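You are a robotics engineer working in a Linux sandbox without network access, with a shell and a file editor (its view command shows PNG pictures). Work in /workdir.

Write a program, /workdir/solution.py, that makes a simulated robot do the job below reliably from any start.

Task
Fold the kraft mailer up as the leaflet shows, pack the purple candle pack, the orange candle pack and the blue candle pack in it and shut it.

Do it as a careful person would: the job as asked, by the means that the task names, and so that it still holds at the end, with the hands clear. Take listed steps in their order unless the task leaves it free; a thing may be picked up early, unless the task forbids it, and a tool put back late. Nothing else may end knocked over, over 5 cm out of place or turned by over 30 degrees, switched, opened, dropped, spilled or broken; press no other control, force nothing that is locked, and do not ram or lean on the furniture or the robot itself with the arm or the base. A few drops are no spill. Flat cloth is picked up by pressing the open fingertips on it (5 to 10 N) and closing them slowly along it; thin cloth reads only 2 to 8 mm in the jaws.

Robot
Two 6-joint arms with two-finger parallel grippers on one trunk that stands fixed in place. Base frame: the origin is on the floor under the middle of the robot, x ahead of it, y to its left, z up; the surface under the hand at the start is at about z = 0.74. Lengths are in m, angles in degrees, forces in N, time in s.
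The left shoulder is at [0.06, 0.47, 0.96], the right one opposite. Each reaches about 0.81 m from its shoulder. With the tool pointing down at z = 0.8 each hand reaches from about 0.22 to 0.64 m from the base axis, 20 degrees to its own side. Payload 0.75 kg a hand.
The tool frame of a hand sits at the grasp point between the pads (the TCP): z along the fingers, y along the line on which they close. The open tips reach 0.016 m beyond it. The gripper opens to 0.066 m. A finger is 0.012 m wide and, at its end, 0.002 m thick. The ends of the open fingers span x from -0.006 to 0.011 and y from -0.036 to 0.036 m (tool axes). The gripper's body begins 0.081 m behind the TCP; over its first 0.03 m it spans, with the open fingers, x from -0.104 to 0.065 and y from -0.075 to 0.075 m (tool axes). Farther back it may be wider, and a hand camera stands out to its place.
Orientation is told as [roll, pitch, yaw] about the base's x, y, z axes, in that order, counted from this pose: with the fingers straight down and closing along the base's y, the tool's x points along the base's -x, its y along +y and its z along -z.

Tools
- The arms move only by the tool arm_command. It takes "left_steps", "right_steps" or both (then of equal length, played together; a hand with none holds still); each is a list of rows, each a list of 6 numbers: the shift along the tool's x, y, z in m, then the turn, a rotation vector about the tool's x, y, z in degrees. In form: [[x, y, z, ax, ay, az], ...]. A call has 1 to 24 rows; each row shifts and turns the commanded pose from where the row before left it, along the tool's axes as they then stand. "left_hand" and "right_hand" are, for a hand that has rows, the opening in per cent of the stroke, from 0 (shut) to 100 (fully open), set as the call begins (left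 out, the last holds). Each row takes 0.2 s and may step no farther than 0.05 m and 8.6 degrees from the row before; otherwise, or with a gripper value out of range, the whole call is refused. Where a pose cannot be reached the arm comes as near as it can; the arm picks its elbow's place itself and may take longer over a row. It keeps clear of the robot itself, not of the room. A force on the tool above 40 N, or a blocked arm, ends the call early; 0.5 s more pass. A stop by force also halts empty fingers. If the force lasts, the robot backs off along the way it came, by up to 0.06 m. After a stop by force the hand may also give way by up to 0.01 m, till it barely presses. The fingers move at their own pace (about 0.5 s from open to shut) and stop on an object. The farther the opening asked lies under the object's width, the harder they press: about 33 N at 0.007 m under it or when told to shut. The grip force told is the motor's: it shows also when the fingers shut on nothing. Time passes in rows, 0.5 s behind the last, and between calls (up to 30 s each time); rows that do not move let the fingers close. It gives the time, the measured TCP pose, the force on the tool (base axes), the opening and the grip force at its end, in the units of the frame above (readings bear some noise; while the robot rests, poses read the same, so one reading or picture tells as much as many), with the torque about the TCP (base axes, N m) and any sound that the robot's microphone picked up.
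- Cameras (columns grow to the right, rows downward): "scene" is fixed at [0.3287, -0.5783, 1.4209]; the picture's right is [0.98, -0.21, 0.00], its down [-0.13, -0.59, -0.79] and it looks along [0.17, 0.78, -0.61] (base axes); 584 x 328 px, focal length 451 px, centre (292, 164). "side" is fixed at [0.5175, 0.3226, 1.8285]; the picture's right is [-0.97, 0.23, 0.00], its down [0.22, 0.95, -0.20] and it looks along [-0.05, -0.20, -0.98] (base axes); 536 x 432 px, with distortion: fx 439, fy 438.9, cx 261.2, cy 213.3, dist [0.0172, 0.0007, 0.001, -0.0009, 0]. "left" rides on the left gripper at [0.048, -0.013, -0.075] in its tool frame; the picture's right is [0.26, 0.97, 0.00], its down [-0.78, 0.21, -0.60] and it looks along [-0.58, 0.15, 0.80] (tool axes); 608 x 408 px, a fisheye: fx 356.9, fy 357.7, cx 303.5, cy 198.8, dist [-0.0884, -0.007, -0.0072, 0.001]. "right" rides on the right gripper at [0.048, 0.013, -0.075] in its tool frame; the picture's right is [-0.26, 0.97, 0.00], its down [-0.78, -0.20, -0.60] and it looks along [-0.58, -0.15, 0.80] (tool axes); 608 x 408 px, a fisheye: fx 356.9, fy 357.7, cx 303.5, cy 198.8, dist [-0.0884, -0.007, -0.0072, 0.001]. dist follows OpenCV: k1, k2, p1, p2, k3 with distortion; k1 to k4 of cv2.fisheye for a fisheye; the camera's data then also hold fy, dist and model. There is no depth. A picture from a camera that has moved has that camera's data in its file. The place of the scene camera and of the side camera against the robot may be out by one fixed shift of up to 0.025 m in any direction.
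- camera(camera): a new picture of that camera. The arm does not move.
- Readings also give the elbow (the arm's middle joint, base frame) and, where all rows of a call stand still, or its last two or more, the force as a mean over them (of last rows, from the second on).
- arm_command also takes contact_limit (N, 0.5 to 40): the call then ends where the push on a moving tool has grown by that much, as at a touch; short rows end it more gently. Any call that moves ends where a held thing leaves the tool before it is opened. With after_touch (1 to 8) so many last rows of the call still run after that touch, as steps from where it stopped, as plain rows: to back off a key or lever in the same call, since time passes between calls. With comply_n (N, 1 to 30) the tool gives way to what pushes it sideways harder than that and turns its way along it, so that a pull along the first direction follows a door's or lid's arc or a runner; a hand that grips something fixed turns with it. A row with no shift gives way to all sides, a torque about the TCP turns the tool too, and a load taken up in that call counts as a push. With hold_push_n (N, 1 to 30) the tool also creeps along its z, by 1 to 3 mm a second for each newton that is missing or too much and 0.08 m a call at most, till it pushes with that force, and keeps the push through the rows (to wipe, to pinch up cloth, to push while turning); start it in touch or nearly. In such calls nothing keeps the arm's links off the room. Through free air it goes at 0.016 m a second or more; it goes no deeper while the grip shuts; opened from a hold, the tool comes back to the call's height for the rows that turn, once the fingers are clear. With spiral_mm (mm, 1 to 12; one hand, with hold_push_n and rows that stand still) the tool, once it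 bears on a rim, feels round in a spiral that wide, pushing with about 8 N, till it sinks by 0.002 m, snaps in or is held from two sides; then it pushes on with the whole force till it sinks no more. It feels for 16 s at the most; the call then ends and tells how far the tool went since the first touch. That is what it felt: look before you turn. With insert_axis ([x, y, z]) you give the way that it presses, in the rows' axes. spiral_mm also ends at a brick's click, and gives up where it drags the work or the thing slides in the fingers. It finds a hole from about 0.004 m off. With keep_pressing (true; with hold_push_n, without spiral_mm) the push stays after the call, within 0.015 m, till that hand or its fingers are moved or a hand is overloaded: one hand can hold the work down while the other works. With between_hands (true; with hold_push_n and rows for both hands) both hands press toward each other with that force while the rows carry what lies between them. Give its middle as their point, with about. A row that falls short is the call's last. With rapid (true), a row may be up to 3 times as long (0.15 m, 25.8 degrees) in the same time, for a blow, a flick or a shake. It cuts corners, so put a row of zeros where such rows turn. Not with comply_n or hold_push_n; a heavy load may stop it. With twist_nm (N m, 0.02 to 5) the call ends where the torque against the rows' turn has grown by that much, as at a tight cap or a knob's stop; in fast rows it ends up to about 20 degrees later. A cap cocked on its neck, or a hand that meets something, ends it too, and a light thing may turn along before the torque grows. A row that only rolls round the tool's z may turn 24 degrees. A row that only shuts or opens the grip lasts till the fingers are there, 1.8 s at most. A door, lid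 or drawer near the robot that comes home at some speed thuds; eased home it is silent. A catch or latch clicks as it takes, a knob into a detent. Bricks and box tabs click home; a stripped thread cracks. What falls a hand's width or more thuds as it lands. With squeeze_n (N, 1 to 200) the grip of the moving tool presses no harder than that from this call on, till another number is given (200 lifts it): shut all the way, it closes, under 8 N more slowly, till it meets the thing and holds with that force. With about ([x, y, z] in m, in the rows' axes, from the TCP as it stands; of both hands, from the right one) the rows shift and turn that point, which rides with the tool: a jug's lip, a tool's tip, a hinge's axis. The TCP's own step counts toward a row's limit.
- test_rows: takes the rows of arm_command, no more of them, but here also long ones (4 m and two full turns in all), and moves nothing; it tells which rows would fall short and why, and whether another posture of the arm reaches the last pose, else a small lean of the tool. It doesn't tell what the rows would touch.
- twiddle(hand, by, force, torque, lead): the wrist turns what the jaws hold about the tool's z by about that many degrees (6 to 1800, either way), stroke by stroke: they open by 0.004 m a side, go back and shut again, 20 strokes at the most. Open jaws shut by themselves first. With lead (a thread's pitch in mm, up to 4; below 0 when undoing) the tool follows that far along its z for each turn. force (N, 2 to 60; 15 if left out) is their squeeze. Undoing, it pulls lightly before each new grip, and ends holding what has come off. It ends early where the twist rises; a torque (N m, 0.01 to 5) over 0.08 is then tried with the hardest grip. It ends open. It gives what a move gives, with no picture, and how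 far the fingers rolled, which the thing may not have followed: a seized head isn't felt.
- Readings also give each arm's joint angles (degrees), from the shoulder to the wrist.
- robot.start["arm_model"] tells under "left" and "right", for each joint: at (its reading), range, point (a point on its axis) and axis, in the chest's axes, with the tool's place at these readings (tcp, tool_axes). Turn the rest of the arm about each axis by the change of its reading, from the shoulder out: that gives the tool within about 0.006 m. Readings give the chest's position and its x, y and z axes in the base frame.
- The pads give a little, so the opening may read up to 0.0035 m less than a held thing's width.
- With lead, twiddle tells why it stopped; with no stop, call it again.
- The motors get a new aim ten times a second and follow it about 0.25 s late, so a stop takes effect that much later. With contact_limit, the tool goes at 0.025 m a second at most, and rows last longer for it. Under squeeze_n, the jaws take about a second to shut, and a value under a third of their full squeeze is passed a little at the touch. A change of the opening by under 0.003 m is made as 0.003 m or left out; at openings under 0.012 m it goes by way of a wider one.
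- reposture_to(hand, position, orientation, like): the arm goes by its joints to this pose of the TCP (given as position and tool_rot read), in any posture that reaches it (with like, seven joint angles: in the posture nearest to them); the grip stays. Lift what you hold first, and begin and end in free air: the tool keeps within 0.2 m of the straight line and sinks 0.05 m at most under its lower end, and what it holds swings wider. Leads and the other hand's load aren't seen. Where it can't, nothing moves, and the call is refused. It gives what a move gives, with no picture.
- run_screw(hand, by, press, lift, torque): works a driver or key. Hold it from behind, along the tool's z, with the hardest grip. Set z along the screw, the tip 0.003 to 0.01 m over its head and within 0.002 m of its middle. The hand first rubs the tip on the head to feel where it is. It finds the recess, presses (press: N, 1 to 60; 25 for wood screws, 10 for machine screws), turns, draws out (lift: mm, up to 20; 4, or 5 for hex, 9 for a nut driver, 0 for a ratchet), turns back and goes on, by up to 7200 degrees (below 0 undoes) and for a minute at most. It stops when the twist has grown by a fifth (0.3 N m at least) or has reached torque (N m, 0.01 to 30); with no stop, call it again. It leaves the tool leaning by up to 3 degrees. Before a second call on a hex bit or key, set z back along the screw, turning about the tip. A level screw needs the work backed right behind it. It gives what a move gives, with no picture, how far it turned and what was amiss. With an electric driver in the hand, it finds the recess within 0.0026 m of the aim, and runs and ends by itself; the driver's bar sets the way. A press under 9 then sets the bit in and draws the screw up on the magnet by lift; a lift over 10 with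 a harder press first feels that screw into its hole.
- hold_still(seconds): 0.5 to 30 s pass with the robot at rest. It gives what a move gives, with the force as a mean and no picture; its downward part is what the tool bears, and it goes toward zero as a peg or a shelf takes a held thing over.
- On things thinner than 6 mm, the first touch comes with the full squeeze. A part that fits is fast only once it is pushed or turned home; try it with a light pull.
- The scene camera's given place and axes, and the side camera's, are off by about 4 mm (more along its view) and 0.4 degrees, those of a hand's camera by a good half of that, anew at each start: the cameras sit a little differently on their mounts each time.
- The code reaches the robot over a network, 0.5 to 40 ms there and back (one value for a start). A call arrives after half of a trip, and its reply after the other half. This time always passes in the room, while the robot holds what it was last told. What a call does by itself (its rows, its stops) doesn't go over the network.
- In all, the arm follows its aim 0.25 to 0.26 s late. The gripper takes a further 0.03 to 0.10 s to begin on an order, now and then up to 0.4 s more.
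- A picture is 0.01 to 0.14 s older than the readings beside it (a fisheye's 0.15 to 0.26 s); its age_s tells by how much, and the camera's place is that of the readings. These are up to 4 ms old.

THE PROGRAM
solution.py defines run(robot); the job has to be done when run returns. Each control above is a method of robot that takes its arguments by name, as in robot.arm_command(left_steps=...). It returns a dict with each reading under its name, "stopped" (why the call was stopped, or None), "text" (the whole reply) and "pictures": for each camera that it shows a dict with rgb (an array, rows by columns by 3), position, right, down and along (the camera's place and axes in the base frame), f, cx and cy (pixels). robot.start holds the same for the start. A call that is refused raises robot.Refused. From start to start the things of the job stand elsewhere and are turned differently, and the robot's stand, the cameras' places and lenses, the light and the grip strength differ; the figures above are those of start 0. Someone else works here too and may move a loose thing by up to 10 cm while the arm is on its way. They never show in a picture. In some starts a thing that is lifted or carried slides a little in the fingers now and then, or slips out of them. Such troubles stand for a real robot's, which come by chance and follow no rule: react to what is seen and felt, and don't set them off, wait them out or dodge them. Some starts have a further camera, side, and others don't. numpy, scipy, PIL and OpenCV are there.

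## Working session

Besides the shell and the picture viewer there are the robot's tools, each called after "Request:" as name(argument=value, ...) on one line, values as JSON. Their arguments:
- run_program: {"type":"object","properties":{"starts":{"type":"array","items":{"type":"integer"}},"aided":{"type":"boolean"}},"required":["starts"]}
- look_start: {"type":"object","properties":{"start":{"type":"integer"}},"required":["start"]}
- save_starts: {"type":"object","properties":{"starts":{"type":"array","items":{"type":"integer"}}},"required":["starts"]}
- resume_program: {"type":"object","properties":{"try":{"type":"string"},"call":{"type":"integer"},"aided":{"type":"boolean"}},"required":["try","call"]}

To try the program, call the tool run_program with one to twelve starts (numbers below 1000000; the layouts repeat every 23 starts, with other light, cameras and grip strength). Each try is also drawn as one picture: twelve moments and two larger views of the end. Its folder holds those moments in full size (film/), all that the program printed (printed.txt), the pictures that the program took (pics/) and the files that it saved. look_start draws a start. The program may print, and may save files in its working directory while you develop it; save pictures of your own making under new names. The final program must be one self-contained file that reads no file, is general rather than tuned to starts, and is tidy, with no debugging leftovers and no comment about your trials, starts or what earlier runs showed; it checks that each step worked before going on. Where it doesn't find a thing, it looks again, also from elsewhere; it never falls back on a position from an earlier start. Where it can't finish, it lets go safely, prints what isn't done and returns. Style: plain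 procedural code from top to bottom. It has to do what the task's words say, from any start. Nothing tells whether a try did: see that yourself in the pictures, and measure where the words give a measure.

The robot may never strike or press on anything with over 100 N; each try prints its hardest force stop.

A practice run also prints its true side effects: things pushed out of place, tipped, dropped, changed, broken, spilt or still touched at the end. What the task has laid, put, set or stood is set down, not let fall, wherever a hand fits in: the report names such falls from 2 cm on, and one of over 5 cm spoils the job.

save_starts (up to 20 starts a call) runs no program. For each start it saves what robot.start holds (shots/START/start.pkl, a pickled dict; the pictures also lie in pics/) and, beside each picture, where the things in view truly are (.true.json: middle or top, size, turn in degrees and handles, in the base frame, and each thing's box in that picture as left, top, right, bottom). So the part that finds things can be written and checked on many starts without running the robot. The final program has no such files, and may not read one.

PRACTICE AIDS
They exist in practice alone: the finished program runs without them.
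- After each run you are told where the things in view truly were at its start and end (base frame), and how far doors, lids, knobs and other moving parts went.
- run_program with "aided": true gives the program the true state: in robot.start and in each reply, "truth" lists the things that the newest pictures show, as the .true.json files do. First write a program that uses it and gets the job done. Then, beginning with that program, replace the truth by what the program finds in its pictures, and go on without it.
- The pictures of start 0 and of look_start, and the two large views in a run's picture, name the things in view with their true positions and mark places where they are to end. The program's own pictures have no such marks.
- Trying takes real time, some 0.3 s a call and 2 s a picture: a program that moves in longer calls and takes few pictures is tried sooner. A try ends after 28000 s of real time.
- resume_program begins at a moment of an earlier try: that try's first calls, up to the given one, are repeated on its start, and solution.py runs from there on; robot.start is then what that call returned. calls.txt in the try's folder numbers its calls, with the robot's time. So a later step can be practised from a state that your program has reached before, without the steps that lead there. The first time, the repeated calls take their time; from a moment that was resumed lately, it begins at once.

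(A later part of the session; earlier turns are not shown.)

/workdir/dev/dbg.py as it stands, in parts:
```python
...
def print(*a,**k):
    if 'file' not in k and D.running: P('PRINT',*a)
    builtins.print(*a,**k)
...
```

```bash
cd /workdir && cat src/g_main.py src/e_lid.py
```

```text
# ---------------------------------------------------------------- the job

def let_go():
    """Opens the fingers that are at the card and draws them back."""
    job.pinned = False
    for hand, arm in arms.items():
        arm.push = np.zeros(3)
        reposture(hand, joints(hand))
        if arm.load is None and room_around(hand, arm.goal, gap_of(hand), surroundings()) < 12:
            grip(hand, max(gap_of(hand), 24))
            way = trace(hand, arm.goal, [backed(shift(z=6) @ goal_of(hand), 60)], 12)
            drive(hand, way or [])


def achieve(step, done, work, doubts, tries=3):
    """Repeats a piece of work, and a look at the folds that it may change, till it is seen to be done."""
    for attempt in range(tries):
        if done():
            return
        try:
            work(attempt)
        except Trouble as trouble:
            print(f"Trouble with {step}: {trouble}.")
            let_go()
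        look(doubts)
    if not done():
        raise Trouble(f"{step} did not work")


def blank_in_reach():
    """Whether the left hand can take the blank by its ear, even if it slips a little while the ear is lifted."""
    off, slip = job.box[:3, 3] - (415, 240, TABLE), turn(Z, 2.5 * (job.folds[EAR] < 15), job.box[:3, 3])
    way = [slip @ pose for pose in way_to_pinch(EAR, 22)]
    return off[0] < 35 and -45 < off[1] < 60 and best_posture("left", way + front_swing())[0] > 2.5


def slide_blank(attempt):
    askew, by = yaw_of(job.box) + 110, np.array([415, 240, TABLE]) - job.box[:3, 3]
    if abs(askew) > 9:
        by[1] = np.sign(by[1]) * max(abs(by[1]), min(90, 6 * abs(askew)))
    turned = apply(job.box @ turn(Z, -np.clip(askew, -12, 12)), mailer_points(job.folds))
    while by[1] < 90 and (np.abs(apply(invert(job.rack), turned + by)[:, :2]) < (52, 92)).all(1).any():
        by[1] += 10
    if abs(askew) > 9 and -40 < by[1] < 40:
        by[1] = 80
    drag_blank(by * min(1.8, 190 / np.linalg.norm(by)), askew)


def lift_flap(flap, attempt):
    hinge, y, aside = (EAR_HINGE, -78, -30) if flap == EAR else (WING_HINGE, 184, 102)
    pin((125, y), (125, aside))
    raise_edge(-hinge, -149, y, 11 + 2 * attempt, 62 + 4 * attempt)
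    job.folds[flap] = 24
    unpin()


def start_front_wall(attempt):
    achieve("placing the blank", blank_in_reach, slide_blank, {}, 14)
    if attempt or job.folds[EAR] < 15:
        job.folds[EAR] = min(job.folds[EAR], 14)
        achieve("lifting an ear", lambda: job.folds[EAR] > 15, lambda attempt: lift_flap(EAR, attempt), {EAR: (0, 50)})
    swing_front_wall()


def start_back_wall(attempt):
    job.folds[WING] = min(job.folds[WING], 14)
    achieve("lifting a wing", lambda: job.folds[WING] > 15, lambda attempt: lift_flap(WING, attempt), {WING: (0, 50)})
    swing_back_wall()


def crease_back_wall(attempt):
    if not job.pinned:
        pin((168, 0), (140, 0))
    crease_wall("back", product((-82,), (55, 52, 58), (35,), (135, 142, 130), (0, 180)))
    job.creased = True


def crease_front_wall(attempt):
    pin((140, 0), (155, 0), force=30, azimuths=(-113, -100, -126, -87))
    crease_wall("front", product((50, 35), (21, 15), (32, 27), (-100, -112, -88), (270,)))


def fold_walls():
    job.creased = False
    ears = {end: {f"{side} {end} ear": (-30, 30) for side in SIDES} for end in ENDS}
    achieve("raising the front wall", lambda: job.folds["front"] > 35, start_front_wall, {"front": (0, 80), EAR: (0, 50)})
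    mark("front")
    achieve("raising the back wall", lambda: job.folds["back"] > 55, start_back_wall, {"back": (0, 100), "lid": (-15, 15), WING: (-25, 50)})
    job.folds[WING] /= 3
    mark("back")
    achieve("creasing the back wall", lambda: job.creased and job.folds["back"] > 83, crease_back_wall, {"back": (60, 110), **ears["back"]})
    achieve("creasing the front wall", lambda: job.folds["front"] > 80, crease_front_wall, {"front": (40, 110), **ears["front"]})
    unpin()
    mark("walls")


def hold_mailer():
    if astray():
        unpin()
    if job.pinned:
        return
    if job.folds["right inner"] > 70:
        clamp_front((20, 30, 45))
    elif astray():
        clamp_front((50, 60, 40))
    else:
        pin((80, 0), (92, 0))


def nudge_wall(end, attempt):
    hold_mailer()
    if end == "back":
        right_back_wall(99 + 3 * attempt)
    else:
        right_front_wall(95 + 3 * attempt)


def tuck_ear(end):
    hold_mailer()
    (sweep_back_ear if end == "back" else pinch_front_ear)()


def side_rolled():
    return job.clicks >= 2 or job.folds["left inner"] > 75


def close_side(attempt):
    if astray() or not (job.pinned and arms["right"].clamping):
        unpin()
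        clamp_front((50, 60, 40))
    if not side_rolled():
        if attempt:
            look({WING: (-10, 70)})
        if job.folds[WING] > 8:
            right_back_wall(92)
        roll_side()
    press_side(18 + 2 * attempt)
    job.pressed = True


def fold_side():
    for end in ("back", "front"):
        ear = f"left {end} ear"
        achieve(f"folding in a {end} ear", lambda: job.folds[ear] > 80, lambda attempt: tuck_ear(end), {end: (65, 100), ear: (-20, 120)})
        achieve(f"righting the {end} wall", lambda: job.folds[end] > 84, lambda attempt: nudge_wall(end, attempt), {end: (60, 100), ear: (70, 120)})
    mark("ears")
    job.clicks, job.pressed = 0, False
    achieve("rolling a side over", lambda: side_rolled() and job.pressed, close_side, dict.fromkeys(ROLL, (0, 100)))
    job.folds.update(zip(ROLL, (90, 92, 88)))
    mark("side")


def bend_wing(attempt):
    hold_mailer()
    if job.folds[WING] < 25:
        bend_flap(WING, 70, product((172,), (15, 25, 35), (1, -1)))
    pinch_wing(166 + 3 * attempt)


def fold_wing():
    achieve("folding a wing", lambda: job.folds[WING] > 88, bend_wing, {WING: (0, 120), "lid": (-15, 20)})
    mark("wing")


def reopen_lid(attempt):
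    hold_mailer()
    twist_flap("tuck", {"lid": -18 - 4 * attempt, "tuck": -10}, {"lid": 8, "tuck": 0}, TUCK_GRASPS)


def bend_tuck(attempt):
    hold_mailer()
    bend_flap("tuck", 92 + 4 * attempt, TUCK_GRASPS)


def fold_tuck():
    doubts = {"tuck": (-20, 70), "lid": (-15, 35)}
    achieve("standing the lid up", lambda: job.folds["lid"] < 15 or job.folds["tuck"] > 40, reopen_lid, doubts)
    achieve("folding the tuck flap", lambda: job.folds["tuck"] > 40, bend_tuck, doubts)


def turn_mailer(places):
    unpin()
    handed = np.linalg.det(job.box)
    achieve("turning the mailer round", lambda: np.linalg.det(job.box) * handed < 0, lambda attempt: turn_round(places, attempt == 1), {})
    mark("turned")


def place_mailer(place):
    job.place = place
    achieve("placing the mailer", lambda: steps_between(job.box, place, 8, 4) < 1, lambda attempt: carry_mailer([place]), {})
    mark("placed")


def pack_one(attempt):
    while arms["right"].load is None:
        if not job.slots:
            job.slots = list(SLOTS)
            raise Trouble("no pack is left in the rack")
        if astray():
            place_mailer(job.place)
        find_rack()
        take_pack(job.slots[0])
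        job.slots.pop(0)
    lay_pack(job.layers)
    snap("right", "laid")
    true_packs("right")


def count_packs(attempt):
    """Feels the pile, and beside it if a pack has slid off.  A pack that is caught higher up is pressed down at the next attempt."""
    job.layers = feel_packs(-20, 5 * attempt)
    if job.layers == job.laid or (job.layers < job.laid and 0 < feel_packs(45, 5 * attempt) <= len(SLOTS)):
        job.packed = job.laid


def pack_mailer():
    place_mailer(station(*PACK_PLACE))
    job.slots, job.laid, job.packed, job.layers = list(SLOTS), 0, 0, 0
    for _ in SLOTS:
        achieve("taking a candle pack to the mailer", lambda: job.laid > job.packed, pack_one, {})
        achieve("laying a candle pack flat", lambda: job.laid == job.packed, count_packs, {})
    mark("packed")


def close_lid(attempt):
    fold_tuck()
    unpin()
    look(around(["tuck"], 12))
    shut_lid()


def prepare():
    calibrate()
    find_rack()
    mark("calibrated")
    look()


def fold_sides():
    fold_side()
    turn_mailer(TURN_AWAY)
    fold_side()


def fold_far_wing():
    fold_wing()
    turn_mailer(TURN_BACK)


def fold_flaps():
    place_mailer(station(*SHUT_PLACE))
    fold_wing()
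    fold_tuck()
    mark("tuck")


def shut_mailer():
    achieve("shutting the lid", lambda: job.folds["lid"] > 80, close_lid, {"lid": (0, 95), "tuck": (-10, 100)}, 4)


def give_up():
    """Puts back what is held and takes the hands off the mailer, as far as that can be done."""
    for safeguard in [put_back] * (arms["right"].load is not None) + [let_go, lambda: park("left"), lambda: park("right")]:
        try:
            safeguard()
        except Exception as trouble:
            print(f"Trouble with letting go: {trouble}.")


STEPS = (("finding the blank and the rack", prepare), ("raising the front and back walls", fold_walls),
         ("folding the ears and sides in", fold_sides), ("folding the right wing", fold_far_wing),
         ("packing the candle packs", pack_mailer), ("folding the left wing and the tuck flap", fold_flaps), ("shutting the lid", shut_mailer))


def do_job():
    for index, (name, step) in enumerate(STEPS):
        try:
            step()
        except Exception as trouble:
            note_failure()
            give_up()
            print(f"Stopped, because {trouble}. Not done: {', '.join(name for name, step in STEPS[index:])}.")
            return
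    print("The mailer is folded, packed and shut.")


def run(robot):
    begin(robot)
    do_job()


# ---------------------------------------------------------------- the lid

TUCK_EDGE = (0, 284.5, 0)
TUCK_GRASPS = list(product((-55, -10), (35, 45, 25), (1, -1)))


def twist_flap(flap, held, left, options):
    """Slides the fingers over a flap of the lid from its free edge, takes it to some folds, holds it, and lets it go at others."""
    now = {name: job.folds[name] for name in held}
    hinge, outward = PANELS[flap][1:3]

    def plan(along_fold, slant, side):
        place = hinge + 11 * outward + along_fold * (Y if flap == WING else X)
        grasp = aim(place, spin(Z, -slant if flap == WING else slant) @ -outward, side * Z)

        def at(folds, gap, back=0):
            pose = backed(panel_frame(flap, {**job.folds, **folds}) @ grasp, back)
            return stage(pose, gap, folds=folds, touch=() if back > 50 else (flap, "lid"))

        def turning(a, b, count):
            return [at({name: a[name] + share * (b[name] - a[name]) for name in a}, 8) for share in np.linspace(0, 1, count)]

        return [at(now, 36, 75), at(now, 36)] + turning(now, held, 6) + turning(held, left, 4)[1:] + [at(left, 36, 75)]

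    stages = choose("left", options, plan)
    play("left", stages[1:8], 12)
    wait(4)
    say("twisted", "left")
    snap("scene", "twisted")
    play("left", stages[8:], 15)
    job.folds.update(left)


def bend_flap(flap, bend, options):
    twist_flap(flap, {flap: bend + 8}, {flap: rest_of(bend) + 4}, options)
    job.folds[flap] = rest_of(bend)


def right_back_wall(to):
    """Stands a back wall that has sagged upright by the wing, and leaves the wing clear of the side's way."""
    twist_flap(WING, {"back": to, "lid": 2, WING: -24}, {"back": 90, "lid": 0, WING: -5}, product((168,), (15, 25, 35, 45), (1, -1)))


def pinch_wing(bend=166):
    """Sweeps the wing round with one finger and pinches it against the lid, so that it springs back to just over square."""
    now = job.folds[WING]

    def plan(slant, side):
        def at(x, height, gap, angle):
            along = (cos(slant), -sin(slant), 0)
            pose = aim((x - WING_HINGE, 180, height - gap / 2), along, side * Z)
            return stage(panel_frame("lid", job.folds) @ pose, gap, folds={WING: max(angle, now)}, touch=(WING, "lid"))

        def sweeping(angle, radius=42):
            return at(-radius * cos(angle) - 2 * sin(angle), radius * sin(angle), 58, angle)

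        near = sweeping(now - 20)
        pinched = CARD + 30 * np.tan(np.radians(180 - bend))
        return ([stage(backed(near.pose, 45), 58), near] + [sweeping(angle) for angle in np.linspace(now - 10, 90, 5)]
                + [at(30, 41, 58, 126), at(30, 41, 44, 126), at(30, pinched - CARD / 2, pinched, bend), at(30, 41, 50, 126), at(-45, 45, 50, 95)])

    stages = choose("left", product((15, 25, 35), (1, -1)), plan)
    play("left", stages[1:8], 12)
    play("left", stages[8:9], 12)
    play("left", stages[9:10], 4)
    wait(4)
    say("pinched", "left")
    play("left", stages[10:11], 4)
    play("left", stages[11:], 12)
    job.folds[WING] = 96


def guard_front():
    """Brings the right fingertips near the front wall.  Returns the stage at which they keep the mailer from sliding away."""
    def plan(x, tilt, toward, roll):
        spot = fingertip((x, 2 - WALL_HINGE, 32), tilt, toward, roll, -Y)
        near = shift(y=-16) @ spot
        passing = ({"lid": 27, "tuck": 95}, {"lid": 60, "tuck": 110})
        return ([stage(backed(near, 45)), stage(near, folds={"lid": 30, "tuck": 65})]
                + [stage(spot, folds=folds, touch=("front",)) for folds in passing])

    stages = choose("right", product((8, 0), (50, 44, 38), (-35, -45), (270, 0)), plan)
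    job.pinned, arms["right"].clamping = True, False
    play("right", stages[1:2], 12)
    return stages[2]


def shut_lid(tucked=114):
    """Folds the tuck flap in with one finger and the lid down with the other till the flap is inside, and presses the lid home.
    The flap has to pass between the front wall and the packs, so the hand is led by what it lags behind."""
    guard, lid, now = guard_front(), job.folds["lid"], job.folds["tuck"]

    def plan(x, lean, side):
        def at(angle, tuck, on_tuck, push, gap=None, finger=0, tilt=None):
            folds = {**job.folds, "lid": angle, "tuck": tuck}
            behind = apply(panel_frame("lid", folds), (x, TUCK_HINGE - 46, -CARD))
            ahead = apply(panel_frame("tuck", folds), (x, TUCK_HINGE + on_tuck, -CARD))
            across = unit(ahead - behind) if tilt is None else np.array([0, -cos(tilt), sin(tilt)])
            gap = np.linalg.norm(ahead - behind) if gap is None else gap
            middle = ((behind + ahead) / 2, ahead - across * gap / 2, behind + across * gap / 2)[finger]
            pose = aim(middle, spin(across, lean) @ np.cross(across, -X), side * across)
            force = push * np.clip((angle - lid) / 20, 0, 1) * np.array([0, -0.25 * cos(angle), -1])
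            return stage(pose, gap, force, {"lid": angle, "tuck": max(tuck, now)}, ("lid", "tuck"))

        def sweeping(angle, tuck):
            angle = max(angle, lid)
            clear_of_lid = 180 - job.folds["back"] - angle - np.degrees(np.arcsin((44 * sin(tuck) + 2) / OPEN))
            return at(angle, tuck, 44, 4, OPEN, 1, min(42, clear_of_lid))

        sweep = [sweeping(*step) for step in np.linspace((0, now - 15), (12, max(82, now + 15)), 4)]
        carry = [at(max(lid + 0.1 * angle, angle), tuck, on_tuck, push) for angle, tuck, on_tuck, push in (
            (18, 98, 44, 5), (25, 110, 42, 6), (33, tucked, 39, 7), (42, tucked, 36, 7), (49, tucked, 34, 7),
            (55, tucked, 32, 8), (61, tucked, 30, 8), (66, tucked - 3, 28, 8), (71, 106, 26, 8))]
        home = [at(angle, 100, 0, 8, gap, -1, tilt) for angle, gap, tilt in ((73, 54, -8), (77, 58, 10), (83, 58, 16), (90, 58, 12))]
        return [stage(backed(sweep[0].pose, 45), OPEN)] + sweep + carry + home

    stages, lead = choose("left", product((-22, -32), (35, 45, 25), (1, -1)), plan), np.zeros(3)
    play("left", stages[1:7], 8)
    play("right", [guard], 4)
    say("stop", "right")
    for index, at in enumerate(stages[6:14]):
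        move("left", [frame(lead) @ in_room(at.pose)], 6, at.gap, pushes=[job.box[:3, :3] @ at.push])
        job.folds = dict(at.folds)
        say("carried %d" % at.folds["lid"], "left")
        if index in (2, 5):
            locate_mailer(take_views(list(job.mounts)), {**around(["lid"], 22), **around(["tuck"], 25)}, 20)
        outside = index == 5 and apply(panel_frame("tuck", job.folds), TUCK_EDGE)[1] < -WALL_HINGE - 5
        if outside or job.folds["lid"] > at.folds["lid"] + 13:
            play("left", stages[5 + index::-1], 8)
            raise Trouble("the tuck flap has missed the mailer")
        lead = np.clip(lead + 0.7 * (in_room(at.pose) - pose_of("left"))[:3, 3], -10, 10)
    allfolds("carried 71")
    play("left", stages[14:], 6)
    press("left", 15)
    allfolds("home")
    if pose_of("left")[2, 3] - goal_of("left")[2, 3] > 3:
        press("left", 26)
        allfolds("harder")
    withdraw("left", 60, 15)
    unpin()
    job.folds.update({"lid": 90, "tuck": 30})
```

```bash
cd /workdir && python3 -m pyflakes solution.py 2>&1 | head; grep -n "truth\|open(\|pickle\|np.save\|imwrite\|say(\|snap(\|mark(\|DEBUG\|dbg" solution.py; python3 - <<'E'
import ast,builtins,re
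src=open('solution.py').read()
t=ast.parse(src)
import solution
names={n.id for n in ast.walk(t) if isinstance(n,ast.Name) and isinstance(n.ctx,ast.Load)}
stored={n.id for n in ast.walk(t) if isinstance(n,ast.Name) and isinstance(n.ctx,ast.Store)}|{a.arg for n in ast.walk(t) if isinstance(n,ast.arguments) for a in n.args+n.kwonlyargs+([n.vararg] if n.vararg else [])+([n.kwarg] if n.kwarg else [])}|{n.name for n in ast.walk(t) if isinstance(n,(ast.FunctionDef,ast.ClassDef))}|{n.name for n in ast.walk(t) if isinstance(n,ast.ExceptHandler)}
print('undefined',[n for n in names if n not in stored and not hasattr(solution,n) and not hasattr(builtins,n)])
top=[k for k in vars(solution) if not k.startswith('__')]
print('unused',[k for k in top if k not in names])
print(max(len(l) for l in src.split('\n')))
E
sed -n 1,620p solution.py
```

```text
python3.13: No module named pyflakes
undefined []
unused ['run']
154
"""Folds a kraft mailer, packs three candle packs in it and shuts it.

Lengths are in mm and angles in degrees unless a name says otherwise.  A pose is a 4 x 4 matrix.
A hand's pose is that of the point between its fingertips, with the tool's axes.
"""
from itertools import groupby, product
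from types import SimpleNamespace

import cv2
import numpy as np
from scipy.optimize import least_squares
from scipy.spatial import cKDTree
from scipy.spatial.transform import Rotation

TABLE = 740.0
HANDS = ("left", "right")
X, Y, Z = np.eye(3)
FAR = np.array([[5000.0, 0, 0]])


class Trouble(Exception):
    """A step cannot be done, or did not work."""


# ---------------------------------------------------------------- geometry

def sin(angle):
    return np.sin(np.radians(angle))


def cos(angle):
    return np.cos(np.radians(angle))


def unit(vector):
    vector = np.asarray(vector, float)
    return vector / np.linalg.norm(vector, axis=-1, keepdims=True)


def wrap(angle):
    return (angle + 180) % 360 - 180


def frame(place=(0, 0, 0), axes=np.eye(3)):
    pose = np.eye(4)
    pose[:3, :3] = axes
    pose[:3, 3] = place
    return pose


def shift(x=0, y=0, z=0):
    return frame((x, y, z))


def spin(axis, angle):
    """Matrix of a turn about a unit axis."""
    k = np.array([[0, -axis[2], axis[1]], [axis[2], 0, -axis[0]], [-axis[1], axis[0], 0]])
    return np.eye(3) + sin(angle) * k + (1 - cos(angle)) * k @ k


def turn(axis, angle, through=(0, 0, 0)):
    axes = spin(axis, angle)
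    return frame(through - axes @ through, axes)


def invert(pose):
    return frame(-pose[:3, :3].T @ pose[:3, 3], pose[:3, :3].T)


def apply(pose, points):
    return np.asarray(points, float) @ pose[:3, :3].T + pose[:3, 3]


def on_table(x, y, yaw):
    return frame((x, y, TABLE), spin(Z, yaw))


def yaw_of(pose):
    return np.degrees(np.arctan2(pose[1, 0], pose[0, 0]))


def rotation_between(a, b):
    return Rotation.from_matrix(a[:3, :3].T @ b[:3, :3]).as_rotvec(degrees=True)


def blend(a, b, share):
    axes = a[:3, :3] @ Rotation.from_rotvec(share * rotation_between(a, b), degrees=True).as_matrix()
    return frame(a[:3, 3] + share * (b[:3, 3] - a[:3, 3]), axes)


def steps_between(a, b, length, angle):
    return max(np.linalg.norm(b[:3, 3] - a[:3, 3]) / length, np.linalg.norm(rotation_between(a, b)) / angle)


def aim(tip, along, across):
    """A hand's pose: fingertips at tip, pointing along, closing as nearly as can be across."""
    along = unit(along)
    across = unit(across - along * np.dot(across, along))
    return frame(tip, np.column_stack([np.cross(across, along), across, along]))


def leaning(tilt, toward):
    """The direction of fingers whose hand leans by tilt toward the given azimuth."""
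    return np.array([-sin(tilt) * cos(toward), -sin(tilt) * sin(toward), -cos(tilt)])


# ---------------------------------------------------------------- the arms

SHOULDER = {"left": np.array([60.0, 470, 960]), "right": np.array([60.0, -470, 960])}
JOINT_SIGN = {"left": np.array([-1, 1, 1, -1, 1, -1]), "right": np.ones(6)}
JOINT_RANGE = np.array([[-175, 175], [-104, 70], [18, 178], [-169, 169], [-105, 126], [-171, 171]])
UPPER_ARM = np.array([59.5, 0, 300])
FOREARM = 300.0
TIP = np.array([2.0, 0, 18])  # from the tool's grasp point
HAND_LENGTH = np.array([0, 0, 200.0]) + TIP
DOWN = np.diag([-1.0, 1, -1])
OPEN = 66.0


def arm_links(hand, q):
    """The hand's pose, and a point on and the direction of each joint's axis."""
    r1 = spin(Z, q[0])
    r2 = r1 @ spin(Y, q[1])
    r3 = r2 @ spin(Y, q[2])
    r4 = r3 @ spin(Z, q[3])
    r5 = r4 @ spin(Y, q[4])
    r6 = r5 @ spin(Z, q[5])
    elbow = SHOULDER[hand] + r2 @ UPPER_ARM
    wrist = elbow + FOREARM * r3[:, 2]
    points = np.array([SHOULDER[hand], SHOULDER[hand], elbow, wrist, wrist, wrist])
    axes = np.array([r1[:, 2], r2[:, 1], r3[:, 1], r4[:, 2], r5[:, 1], r6[:, 2]])
    return frame(wrist + r6 @ HAND_LENGTH, r6), points, axes


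def forward(hand, q):
    return arm_links(hand, q)[0]


def postures(hand, pose):
    """The two sets of joint angles, one for each way to bend the wrist, that give a pose."""
    wrist = apply(pose, -HAND_LENGTH) - SHOULDER[hand]
    upper = np.linalg.norm(UPPER_ARM)
    kink = np.arctan2(UPPER_ARM[0], UPPER_ARM[2])
    c = (wrist @ wrist - upper ** 2 - FOREARM ** 2) / (2 * upper * FOREARM)
    if abs(c) > 1:
        return []
    bend = np.arccos(c)
    pitch = np.arctan2(np.hypot(*wrist[:2]), wrist[2]) - np.arctan2(FOREARM * np.sin(bend), upper + FOREARM * c)
    arm = np.degrees([np.arctan2(wrist[1], wrist[0]), pitch - kink, bend + kink])
    w = (spin(Z, arm[0]) @ spin(Y, arm[1] + arm[2])).T @ pose[:3, :3]
    return [np.r_[arm, np.degrees([np.arctan2(s * w[1, 2], s * w[0, 2]), s * np.arccos(np.clip(w[2, 2], -1, 1)),
                                   np.arctan2(s * w[2, 1], -s * w[2, 0])])] for s in (1, -1)]


def nearest_posture(hand, pose, near):
    found = [near + wrap(q - near) for q in postures(hand, pose)]
    return min(found, key=lambda q: np.abs(q - near).sum()) if found else None


def joint_room(q):
    """How far a posture is from the joints' stops and from a straight wrist."""
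    return min((q - JOINT_RANGE[:, 0]).min(), (JOINT_RANGE[:, 1] - q).min(), 2 * (abs(q[4]) - 5))


def hand_blocks():
    """The hand as boxes (lowest corner, highest corner), and the finger that each moves with."""
    blocks = [((-24, -76, -120), (18, 76, -90), 0), ((-37, -45, -153), (23, 45, -118), 0),
              ((-108, -23, -158), (-57, 23, -106), 0), ((-62, -25, -158), (-22, 25, -122), 0),
              ((15, -28, -118), (64, 28, -88), 0), ((-27, -35, -243), (23, 35, -153), 0)]
    for finger in (1, -1):
        for back in range(10, 100, 10):
            flare = min(68, back - 3)
            near, far = sorted([finger * 0.09 * (back - 10), finger * (2 + 0.37 * flare)])
            blocks.append(((-5 - 0.42 * flare, near, -back), (5 + 0.28 * flare, far, 10 - back), finger))
    return [np.array(column, float) for column in zip(*blocks)]


BLOCK_LOW, BLOCK_HIGH, BLOCK_FINGER = hand_blocks()
CORNERS = np.array([[i, j, k] for i in (0, 1) for j in (0, 1) for k in (0, 1)])


def blocks_at(gap, skip):
    """The hand's boxes at an opening, without the last skip mm of the fingers."""
    keep = BLOCK_HIGH[:, 2] <= -skip
    offset = np.outer(BLOCK_FINGER * gap / 2, Y)
    return (BLOCK_LOW + offset)[keep], (BLOCK_HIGH + offset)[keep]


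def hand_clearance(pose, gap, points, skip=0):
    """The least distance from the hand to some points; below 0 where they are inside it."""
    low, high = blocks_at(gap, skip)
    local = apply(invert(pose), points)[:, None]
    outside = np.maximum(low - local, local - high)
    return (np.linalg.norm(np.maximum(outside, 0), axis=2) + np.minimum(outside.max(2), 0)).min()


def hand_corners(pose, gap, skip=0):
    low, high = blocks_at(gap, skip)
    return apply(pose, (low[:, None] + CORNERS * (high - low)[:, None]).reshape(-1, 3))


def arm_points(hand, q, gap):
    """Points on the hand and the forearm."""
    pose, joints, axes = arm_links(hand, q)
    ring = [side * 33 * axes[4] + up * 24 * np.cross(axes[3], axes[4]) for side in (-1, 1) for up in (-1, 1)]
    forearm = [joints[3] - back * axes[3] + offset for back in range(0, 300, 25) for offset in ring]
    return np.vstack([hand_corners(pose, gap), forearm])


# ---------------------------------------------------------------- the mailer
# Its frame has the origin on the table under the middle of the base, x to the right and y toward the lid.
# A panel's own frame is that of the flat blank with z = 0 in the middle of the card.

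CARD = 3.0
WALL_HINGE, LID_HINGE, TUCK_HINGE = 54.0, 118.7, 225.0
EAR_HINGE, WING_HINGE = 99.8, 92.0
OUTER_HINGE, TOP_HINGE, INNER_HINGE, INNER_EDGE = 103.3, 168.3, 175.3, 239.3
SIDES = {"left": -1, "right": 1}
ENDS = {"front": -1, "back": 1}


def mirrored(half):
    return half + [(-x, y) for x, y in reversed(half)]


def mailer_panels():
    """Each panel's parent, a point on its hinge, the way that it points from there, and its outline."""
    panels = {
        "base": (None, None, None, mirrored([(OUTER_HINGE, -54), (OUTER_HINGE, 54)])),
        "front": ("base", -WALL_HINGE * Y, -Y, mirrored([(3, -108.5), (9, -113), (12, -119), (99, -119), (99, -54)])),
        "back": ("base", WALL_HINGE * Y, Y, mirrored([(99, 54), (99, LID_HINGE)])),
        "lid": ("back", LID_HINGE * Y, Y, mirrored([(WING_HINGE, LID_HINGE), (WING_HINGE, TUCK_HINGE)])),
        "tuck": ("lid", TUCK_HINGE * Y, Y, mirrored([(88, TUCK_HINGE), (88, 266), (84.5, 277), (77, 283), (70, 284.5)])),
    }
    ear = [(EAR_HINGE, 57.3), (145.5, 57.3), (149, 61), (149, 101.5), (127, 115.7), (EAR_HINGE, 117.7)]
    wing = [(92, 121), (110, 126.5), (125, 138), (137, 151), (149, 168), (149, 199.5), (92, 220.5)]
    for side, s in SIDES.items():
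        for end, e in ENDS.items():
            panels[f"{side} {end} ear"] = (end, s * EAR_HINGE * X, s * X, [(s * x, e * y) for x, y in ear])
        panels[f"{side} wing"] = ("lid", s * WING_HINGE * X, s * X, [(s * x, y) for x, y in wing])
        for name, parent, near, far, wide, narrow in (
                ("outer", "base", OUTER_HINGE, TOP_HINGE, 55.3, 55.3),
                ("top", f"{side} outer", TOP_HINGE, INNER_HINGE, 53, 52),
                ("inner", f"{side} top", INNER_HINGE, INNER_EDGE, 51.6, 48)):
            outline = [(s * near, -wide), (s * far, -narrow), (s * far, narrow), (s * near, wide)]
            panels[f"{side} {name}"] = (parent, s * near * X, s * X, outline)
    return panels


PANELS = mailer_panels()


def panel_frame(name, folds):
    """A panel's pose in the mailer's frame, given the angle of each fold that is not flat."""
    parent, hinge, outward, _ = PANELS[name]
    if parent is None:
        return shift(z=CARD / 2)
    return panel_frame(parent, folds) @ turn(np.cross(outward, Z), folds.get(name, 0), hinge)


def panel_samples(name, spacing=6.0):
    outline = np.array(PANELS[name][3], np.float32)
    xs, ys = (np.arange(low + 2, high, spacing) for low, high in zip(outline.min(0), outline.max(0)))
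    points = [(x, y) for x in xs for y in ys if cv2.pointPolygonTest(outline, (float(x), float(y)), False) > 0]
    for a, b in zip(outline, np.roll(outline, -1, 0)):
        points += list(np.linspace(a, b, int(np.linalg.norm(b - a) / spacing) + 1, endpoint=False))
    return np.column_stack([points, np.zeros(len(points))])


SAMPLES = {name: panel_samples(name) for name in PANELS}


def mailer_points(folds, without=()):
    return np.vstack([FAR] + [apply(panel_frame(name, folds), SAMPLES[name]) for name in PANELS if name not in without])


# ---------------------------------------------------------------- moving the arms
# The joints are soft, rub, and are read with an offset.  Each command therefore leads the wanted
# angles by what friction, weight and the wanted push take up.

STIFFNESS = np.array([110, 230, 230, 50, 100, 13.0])  # N m per radian
HALF_TURN = turn(Z, 180)
FULL_SQUEEZE = 200

job = SimpleNamespace()
arms = {hand: SimpleNamespace() for hand in HANDS}


def begin(robot):
    job.robot, job.reading = robot, robot.start
    job.box, job.rack, job.folds, job.pinned, job.clicks = None, None, dict.fromkeys(PANELS, 0.0), False, 0
    job.obstacles = np.array(list(product(range(240, 700, 25), range(-500, 500, 25), (TABLE + 90,))))
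    job.mounts = {name: np.zeros(6) for name in robot.start["pictures"]}
    for hand, arm in arms.items():
        arm.offset, arm.push, arm.load = np.zeros(6), np.zeros(3), None
        restart(hand)


def other(hand):
    return HANDS[hand == "left"]


def restart(hand):
    """Takes the place where the hand is for the place where it was told to be."""
    arm = arms[hand]
    arm.told, arm.goal, arm.lead = pose_read(hand), joints(hand), np.zeros(6)


def pose_read(hand):
    axes = Rotation.from_euler("xyz", job.reading[hand + "_tool_rot"], degrees=True).as_matrix() @ DOWN
    return frame(1000 * np.array(job.reading[hand + "_position"]), axes) @ frame(TIP)


def joints(hand):
    """The true joint angles."""
    read = np.array(job.reading[hand + "_joint angles"])[[0, 1, 3, 4, 5, 6]] * JOINT_SIGN[hand]
    if abs(read[4]) > 10:
        read = nearest_posture(hand, pose_read(hand), read)
    return read + arms[hand].offset


def pose_of(hand):
    return forward(hand, joints(hand))


def goal_of(hand):
    return forward(hand, arms[hand].goal)


def gap_of(hand):
    return 1000 * job.reading[hand + "_finger_gap"]


def friction_band(hand, q):
    """The leads at which each joint begins to move backward and forward."""
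    pose, points, axes = arm_links(hand, q)
    masses = [(0.8, 0.3 * points[1] + 0.7 * points[2], 2), (0.7, (points[2] + points[3]) / 2, 4),
              (0.3, points[3] + 40 * pose[:3, 2], 5), (0.6, points[3] + 110 * pose[:3, 2] - 15 * pose[:3, 0], 6)]
    load = np.zeros(6)
    for mass, place, borne_by in masses:
        load[:borne_by] += -9.81e-3 * mass * (np.cross(place - points, Z) * axes).sum(1)[:borne_by]
    middle = np.array([0, -0.53, 0.40, -0.05, 0.06, 0]) + np.array([0, -0.119, -0.225, -0.66, -0.51, 0.86]) * load
    width = np.array([0.23, -0.06, 0.25, 0.05, 0.03, 0.34]) + np.array([0, 0.097, 0.036, 0.35, 0.21, -1]) * abs(load)
    return middle - np.maximum(width, 0), middle + np.maximum(width, 0)


def command_for(hand, q):
    """The pose to ask for so that the joints come to q."""
    arm = arms[hand]
    arm.lead = np.clip(arm.lead + 4 * (q - arm.goal), *friction_band(hand, q))
    arm.goal = q
    pose, points, axes = arm_links(hand, q)
    torque = np.cross(axes, pose[:3, 3] - points) @ arm.push / 1000
    return forward(hand, q - arm.offset + arm.lead + np.degrees(torque / STIFFNESS))


def rows_between(a, b, count):
    a, b = a @ frame(-TIP), b @ frame(-TIP)
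    turning = list(rotation_between(a, b) / count)
    return [[float(value) for value in list(blend(a, b, i / count)[:3, :3].T @ (b[:3, 3] - a[:3, 3]) / count / 1000) + turning]
            for i in range(count)]


def ran_through(hand, reply):
    """Takes in the reply to a move.  Something that leaves the fingers halts both hands, and the other one is then set back to work."""
    job.reading = reply
    job.clicks += reply["text"].count("click")
    if reply["stopped"] and "left the tool" not in reply["stopped"]:
        for each in HANDS:
            arms[each].push = np.zeros(3)
            restart(each)
        raise Trouble("the arm was stopped: " + reply["stopped"])
    if reply["stopped"]:
        arms[hand].goal, arm = joints(hand), arms[other(hand)]
        push, arm.push = arm.push, np.zeros(3)
        reposture(other(hand), arm.goal)
        drive(other(hand), [arm.goal] * 5 * int(push.any()), pushes=np.linspace(0, push, 6)[1:])
    return not reply["stopped"]


def call(hand, rows, gap=None, squeeze=FULL_SQUEEZE):
    """Plays rows.  Tells whether they ran to their end."""
    fingers = {} if gap is None else {hand + "_hand": float(np.clip(100 * gap / OPEN, 0, 100)), "squeeze_n": squeeze}
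    return ran_through(hand, job.robot.arm_command(**{hand + "_steps": rows}, **fingers))


def reposture(hand, q, splits=2):
    """Goes to a posture by the joints.  After it the pose that the robot was told is known exactly."""
    arm = arms[hand]
    start, lead = arm.goal, arm.lead
    asked = command_for(hand, q)
    tool = asked @ frame(-TIP)
    try:
        while not ran_through(hand, job.robot.reposture_to(
                hand=hand, position=(tool[:3, 3] / 1000).tolist(), like=np.insert((q - arm.offset) * JOINT_SIGN[hand], 2, 0).tolist(),
                orientation=Rotation.from_matrix(tool[:3, :3] @ DOWN).as_euler("xyz", degrees=True).tolist())):
            pass
        arm.told, arm.goal = asked, q
    except job.robot.Refused as refusal:
        arm.goal, arm.lead = start, lead
        if not splits:
            raise Trouble(f"the {hand} arm cannot change its posture: {refusal}") from None
        for part in (0.4 * start + 0.6 * q, q):
            reposture(hand, part, splits - 1)


def drive(hand, path, gap=None, squeeze=FULL_SQUEEZE, pushes=None):
    """Plays a list of postures, with an opening and a push (N) for each posture."""
    arm = arms[hand]
    pushes = [arm.push] * len(path) if pushes is None else pushes
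    rows = []
    for q, arm.push in zip(path, pushes):
        asked = command_for(hand, q)
        rows += rows_between(arm.told, asked, int(steps_between(arm.told, asked, 46, 8.4)) + 1)
        arm.told = asked
    for first in range(0, len(rows), 24):
        if not call(hand, rows[first:first + 24], gap, squeeze):
            reached = int(np.argmin(np.abs(np.array(path) - joints(hand)).max(1)))
            reposture(hand, path[reached])
            if reached + 1 < len(path):
                drive(hand, path[reached + 1:], gap, squeeze, pushes[reached + 1:])
            return


def grip(hand, gap, squeeze=FULL_SQUEEZE):
    """Sets the opening and tells the one that the fingers have reached."""
    while not call(hand, [[0] * 6] * 4, gap, squeeze):
        reposture(hand, arms[hand].goal)
    return gap_of(hand)


def wait(seconds):
    job.reading = job.robot.hold_still(seconds=seconds)


def trace(hand, q, poses, pace=25.0):
    """Joint angles that lead from q along straight lines through the poses; None where the arm can't."""
    path = []
    for target in poses:
        start, share = forward(hand, q), 0.0
        stride = 1 / max(1, np.ceil(steps_between(start, target, pace, min(8, pace / 3.5))))
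        while share < 1 - 1e-6:
            for part in (1, 0.5, 0.25, 0.1):
                ahead = min(1, share + part * stride)
                found = nearest_posture(hand, blend(start, target, ahead), q)
                if found is None:
                    return None
                if np.abs(found - q).max() < 14:
                    break
            q, share = found, ahead
            path.append(q)
    return path


def move(hand, poses, pace=25.0, gap=None, squeeze=FULL_SQUEEZE, pushes=None):
    """Straight moves through poses, by pace mm in each fifth of a second, pushing with a force (N) at each."""
    path, forces = [arms[hand].goal], [arms[hand].push]
    for i, pose in enumerate(poses):
        part = trace(hand, path[-1], [pose], pace)
        if part is None or min(joint_room(q) for q in part) < -3:
            raise Trouble(f"the {hand} arm cannot follow a move")
        path += part
        forces += list(np.linspace(forces[-1], np.zeros(3) if pushes is None else pushes[i], len(part) + 1)[1:])
    drive(hand, path[1:], gap, squeeze, forces[1:])
    if steps_between(pose_of(hand), goal_of(hand), 45, 20) > 1:
        raise Trouble(f"the {hand} arm has not followed a move")


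def press(hand, force):
    """Presses down with a force (N) from where the hand is."""
    arm = arms[hand]
    wanted = 0.8 * force
    for _ in range(3):
        pushes = np.linspace(arm.push, (*arm.push[:2], -wanted), 2 + int(abs(wanted + arm.push[2]) / 4))[1:]
        drive(hand, [arm.goal] * len(pushes), pushes=pushes)
        missing = force - job.reading[hand + "_contact_force"][2]
        if abs(missing) < 0.12 * force or not force:
            return
        wanted = np.clip(wanted + 0.8 * missing, 0.3 * force, 2 * force)


def settle(hand, within=0.8):
    """Takes out what friction has left between the hand and its goal."""
    arm = arms[hand]
    for _ in range(3):
        miss = arm.goal - joints(hand)
        if np.linalg.norm(goal_of(hand)[:3, 3] - pose_of(hand)[:3, 3]) < within:
            return
        low, high = friction_band(hand, arm.goal)
        edge = 0.1 * (high - low)
        moved = np.where(miss > 0, np.maximum(arm.lead + miss, high - edge), np.minimum(arm.lead + miss, low + edge))
        arm.lead = np.where(np.abs(miss) < 0.05, arm.lead, moved)
        asked = forward(hand, arm.goal - arm.offset + arm.lead)
        rows, arm.told = rows_between(arm.told, asked, 2), asked
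        if not call(hand, rows):
            reposture(hand, arm.goal)


# ---------------------------------------------------------------- finding a way

def room_around(hand, q, gap, points):
    """The least distance of the hand and forearm from the table, the robot's stand, the other arm and the points."""
    pose = forward(hand, q)
    own = arm_points(hand, q, gap)
    if arms[hand].load is not None:
        own = np.vstack([own, apply(pose, arms[hand].load)])
    partner = other(hand)
    theirs = arm_points(partner, arms[partner].goal, gap_of(partner))
    near = np.vstack([points.data, theirs])
    near = near[np.linalg.norm(near - apply(pose, (0, 0, -100)), axis=1) < 190]
    return min(own[:, 2].min() - TABLE, np.maximum(own[:, 0] - 195, own[:, 2] - 835).min(),
               points.query(own)[0].min(), cKDTree(theirs).query(own)[0].min() - 15,
               hand_clearance(pose, gap, near) if len(near) else 100)


def surroundings():
    points = [job.obstacles]
    if job.box is not None:
        points.append(apply(job.box, mailer_points(job.folds)))
    return cKDTree(np.vstack(points))


def joint_line(hand, a, b, stride=36):
    count = int(np.ceil(max(1, np.abs(b - a).max() / 8, steps_between(forward(hand, a), forward(hand, b), stride, stride / 4.5))))
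    return list(np.linspace(a, b, count + 1)[1:])


def way_points(hand, q):
    """Postures from which to leave or reach q: itself, then ever farther up and back."""
    pose = forward(hand, q)
    home = unit((SHOULDER[hand] - pose[:3, 3]) * (1, 1, 0))
    found = [nearest_posture(hand, frame(distance * direction) @ pose, q)
             for distance in (50, 100, 160, 230) for direction in (Z, -pose[:3, 2], unit(Z + home))]
    found += [q - (0, lift, 0, 0, 0, 0) for lift in (10, 20, 35)]
    return [q] + [higher for higher in found if higher is not None and joint_room(higher) > 0 and np.abs(higher - q).max() < 100]


def find_way(hand, target, gap):
    """Postures by which the arm gets to the target without touching anything."""
    start, points, dice = arms[hand].goal, surroundings(), np.random.default_rng(0)
    ends = [(forward(hand, q), room_around(hand, q, gap, points)) for q in (start, target)]

    def roomy(q, margin):
        close_to_ends = [room - 2 + max(0, steps_between(pose, forward(hand, q), 5, 2) - 10) for pose, room in ends]
        return room_around(hand, q, gap, points) > min(margin, *close_to_ends)

    def free(a, b, margin):
        line = joint_line(hand, a, b, 10 + margin)
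        return all(roomy(line[i], margin) for i in np.argsort(np.abs(np.linspace(-1, 1, len(line)))))

    for margin in (25, 12, 5):
        outs = [q for q in way_points(hand, start) if q is start or free(start, q, margin)]
        ins = [q for q in way_points(hand, target) if q is target or free(q, target, margin)]
        pairs = sorted(product(outs, ins), key=lambda pair: np.abs(np.diff([start, *pair, target], axis=0))[:, :3].sum())
        detours = [(a, (a + b) / 2 + dice.normal((0, -15, 0, 0, 0, 0), (20, 15, 20, 40, 25, 40)), b) for a, b in pairs * (1 + 150 // len(pairs))]
        for way in pairs + detours:
            if joint_room(way[1]) > 0 and all(free(a, b, margin) for a, b in zip(way, way[1:])):
                return [q for q in way if q is not start and q is not target] + [target]
    raise Trouble(f"the {hand} arm finds no free way")


def travel(hand, target, gap):
    """Takes the hand through free air to a posture.  The short way past a straight wrist is gone by the joints."""
    arm = arms[hand]
    arm.push = np.zeros(3)
    way = [arm.goal] + find_way(hand, target, max(gap, gap_of(hand)))
    gap = gap if arm.load is None else None
    path = [arm.goal]
    for a, b in zip(way, way[1:]):
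        line = joint_line(hand, a, b)
        if a[4] * b[4] < 0:
            drive(hand, path + [q for q in line if q[4] * np.sign(a[4]) > 12], gap)
            path, line = [], [q for q in line[:-1] if q[4] * np.sign(b[4]) > 12] + [b]
            reposture(hand, line[0])
        path += line
    drive(hand, path, gap)
    reposture(hand, target)


def best_posture(hand, poses, flips=(False, True)):
    """For a row of poses: the room that the joints have, the first posture, and the hand's half turn if any."""
    best = (-np.inf, -np.inf, None, None)
    theirs = cKDTree(arm_points(other(hand), arms[other(hand)].goal, gap_of(other(hand))))
    for flip in flips:
        roll = HALF_TURN if flip else np.eye(4)
        for q in postures(hand, poses[0] @ roll):
            path = trace(hand, q, [pose @ roll for pose in poses], 40)
            if path is None:
                continue
            room = min(joint_room(p) for p in path)
            for p in path[::2]:
                points = arm_points(hand, p, 0)
                room = min(room, np.maximum(points[:, 0] - 195, points[:, 2] - 835).min(), theirs.query(points)[0].min() - 20,
                           hand_clearance(forward(hand, p), 0, theirs.data) - 5,
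                           hand_corners(forward(hand, p), 0, 60)[:, 2].min() - TABLE)
            score = min(room, 12) - np.abs(q - arms[hand].goal).max() / 40
            if room > 0 and score > best[0]:
                best = (score, room, q, roll)
    return best[1:]


def reach(hand, poses, gap, flips=(False, True)):
    """Brings the hand to the first pose, such that it can go on through the others.  Returns its half turn."""
    room, q, roll = best_posture(hand, poses, flips)
    if q is None:
        raise Trouble(f"the {hand} arm cannot reach")
    travel(hand, q, gap)
    return roll


# ---------------------------------------------------------------- seeing
# A shape is a model, its pose and its folds.  It is laid over the pictures and moved till its edges lie on theirs.

def model_of(outlines, thickness):
    """Points along the edges of some panels, and a map of the panels as they lie flat."""
    points, outward, owner, chart = [], [], [], np.zeros((600, 600), np.uint8)
    for i, outline in enumerate(outlines.values()):
        outline = np.array(outline, np.float32)
        cv2.fillPoly(chart, [np.round(outline + 300).astype(np.int32)], i + 1)
        sense = np.sign(cv2.contourArea(outline, True))
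```

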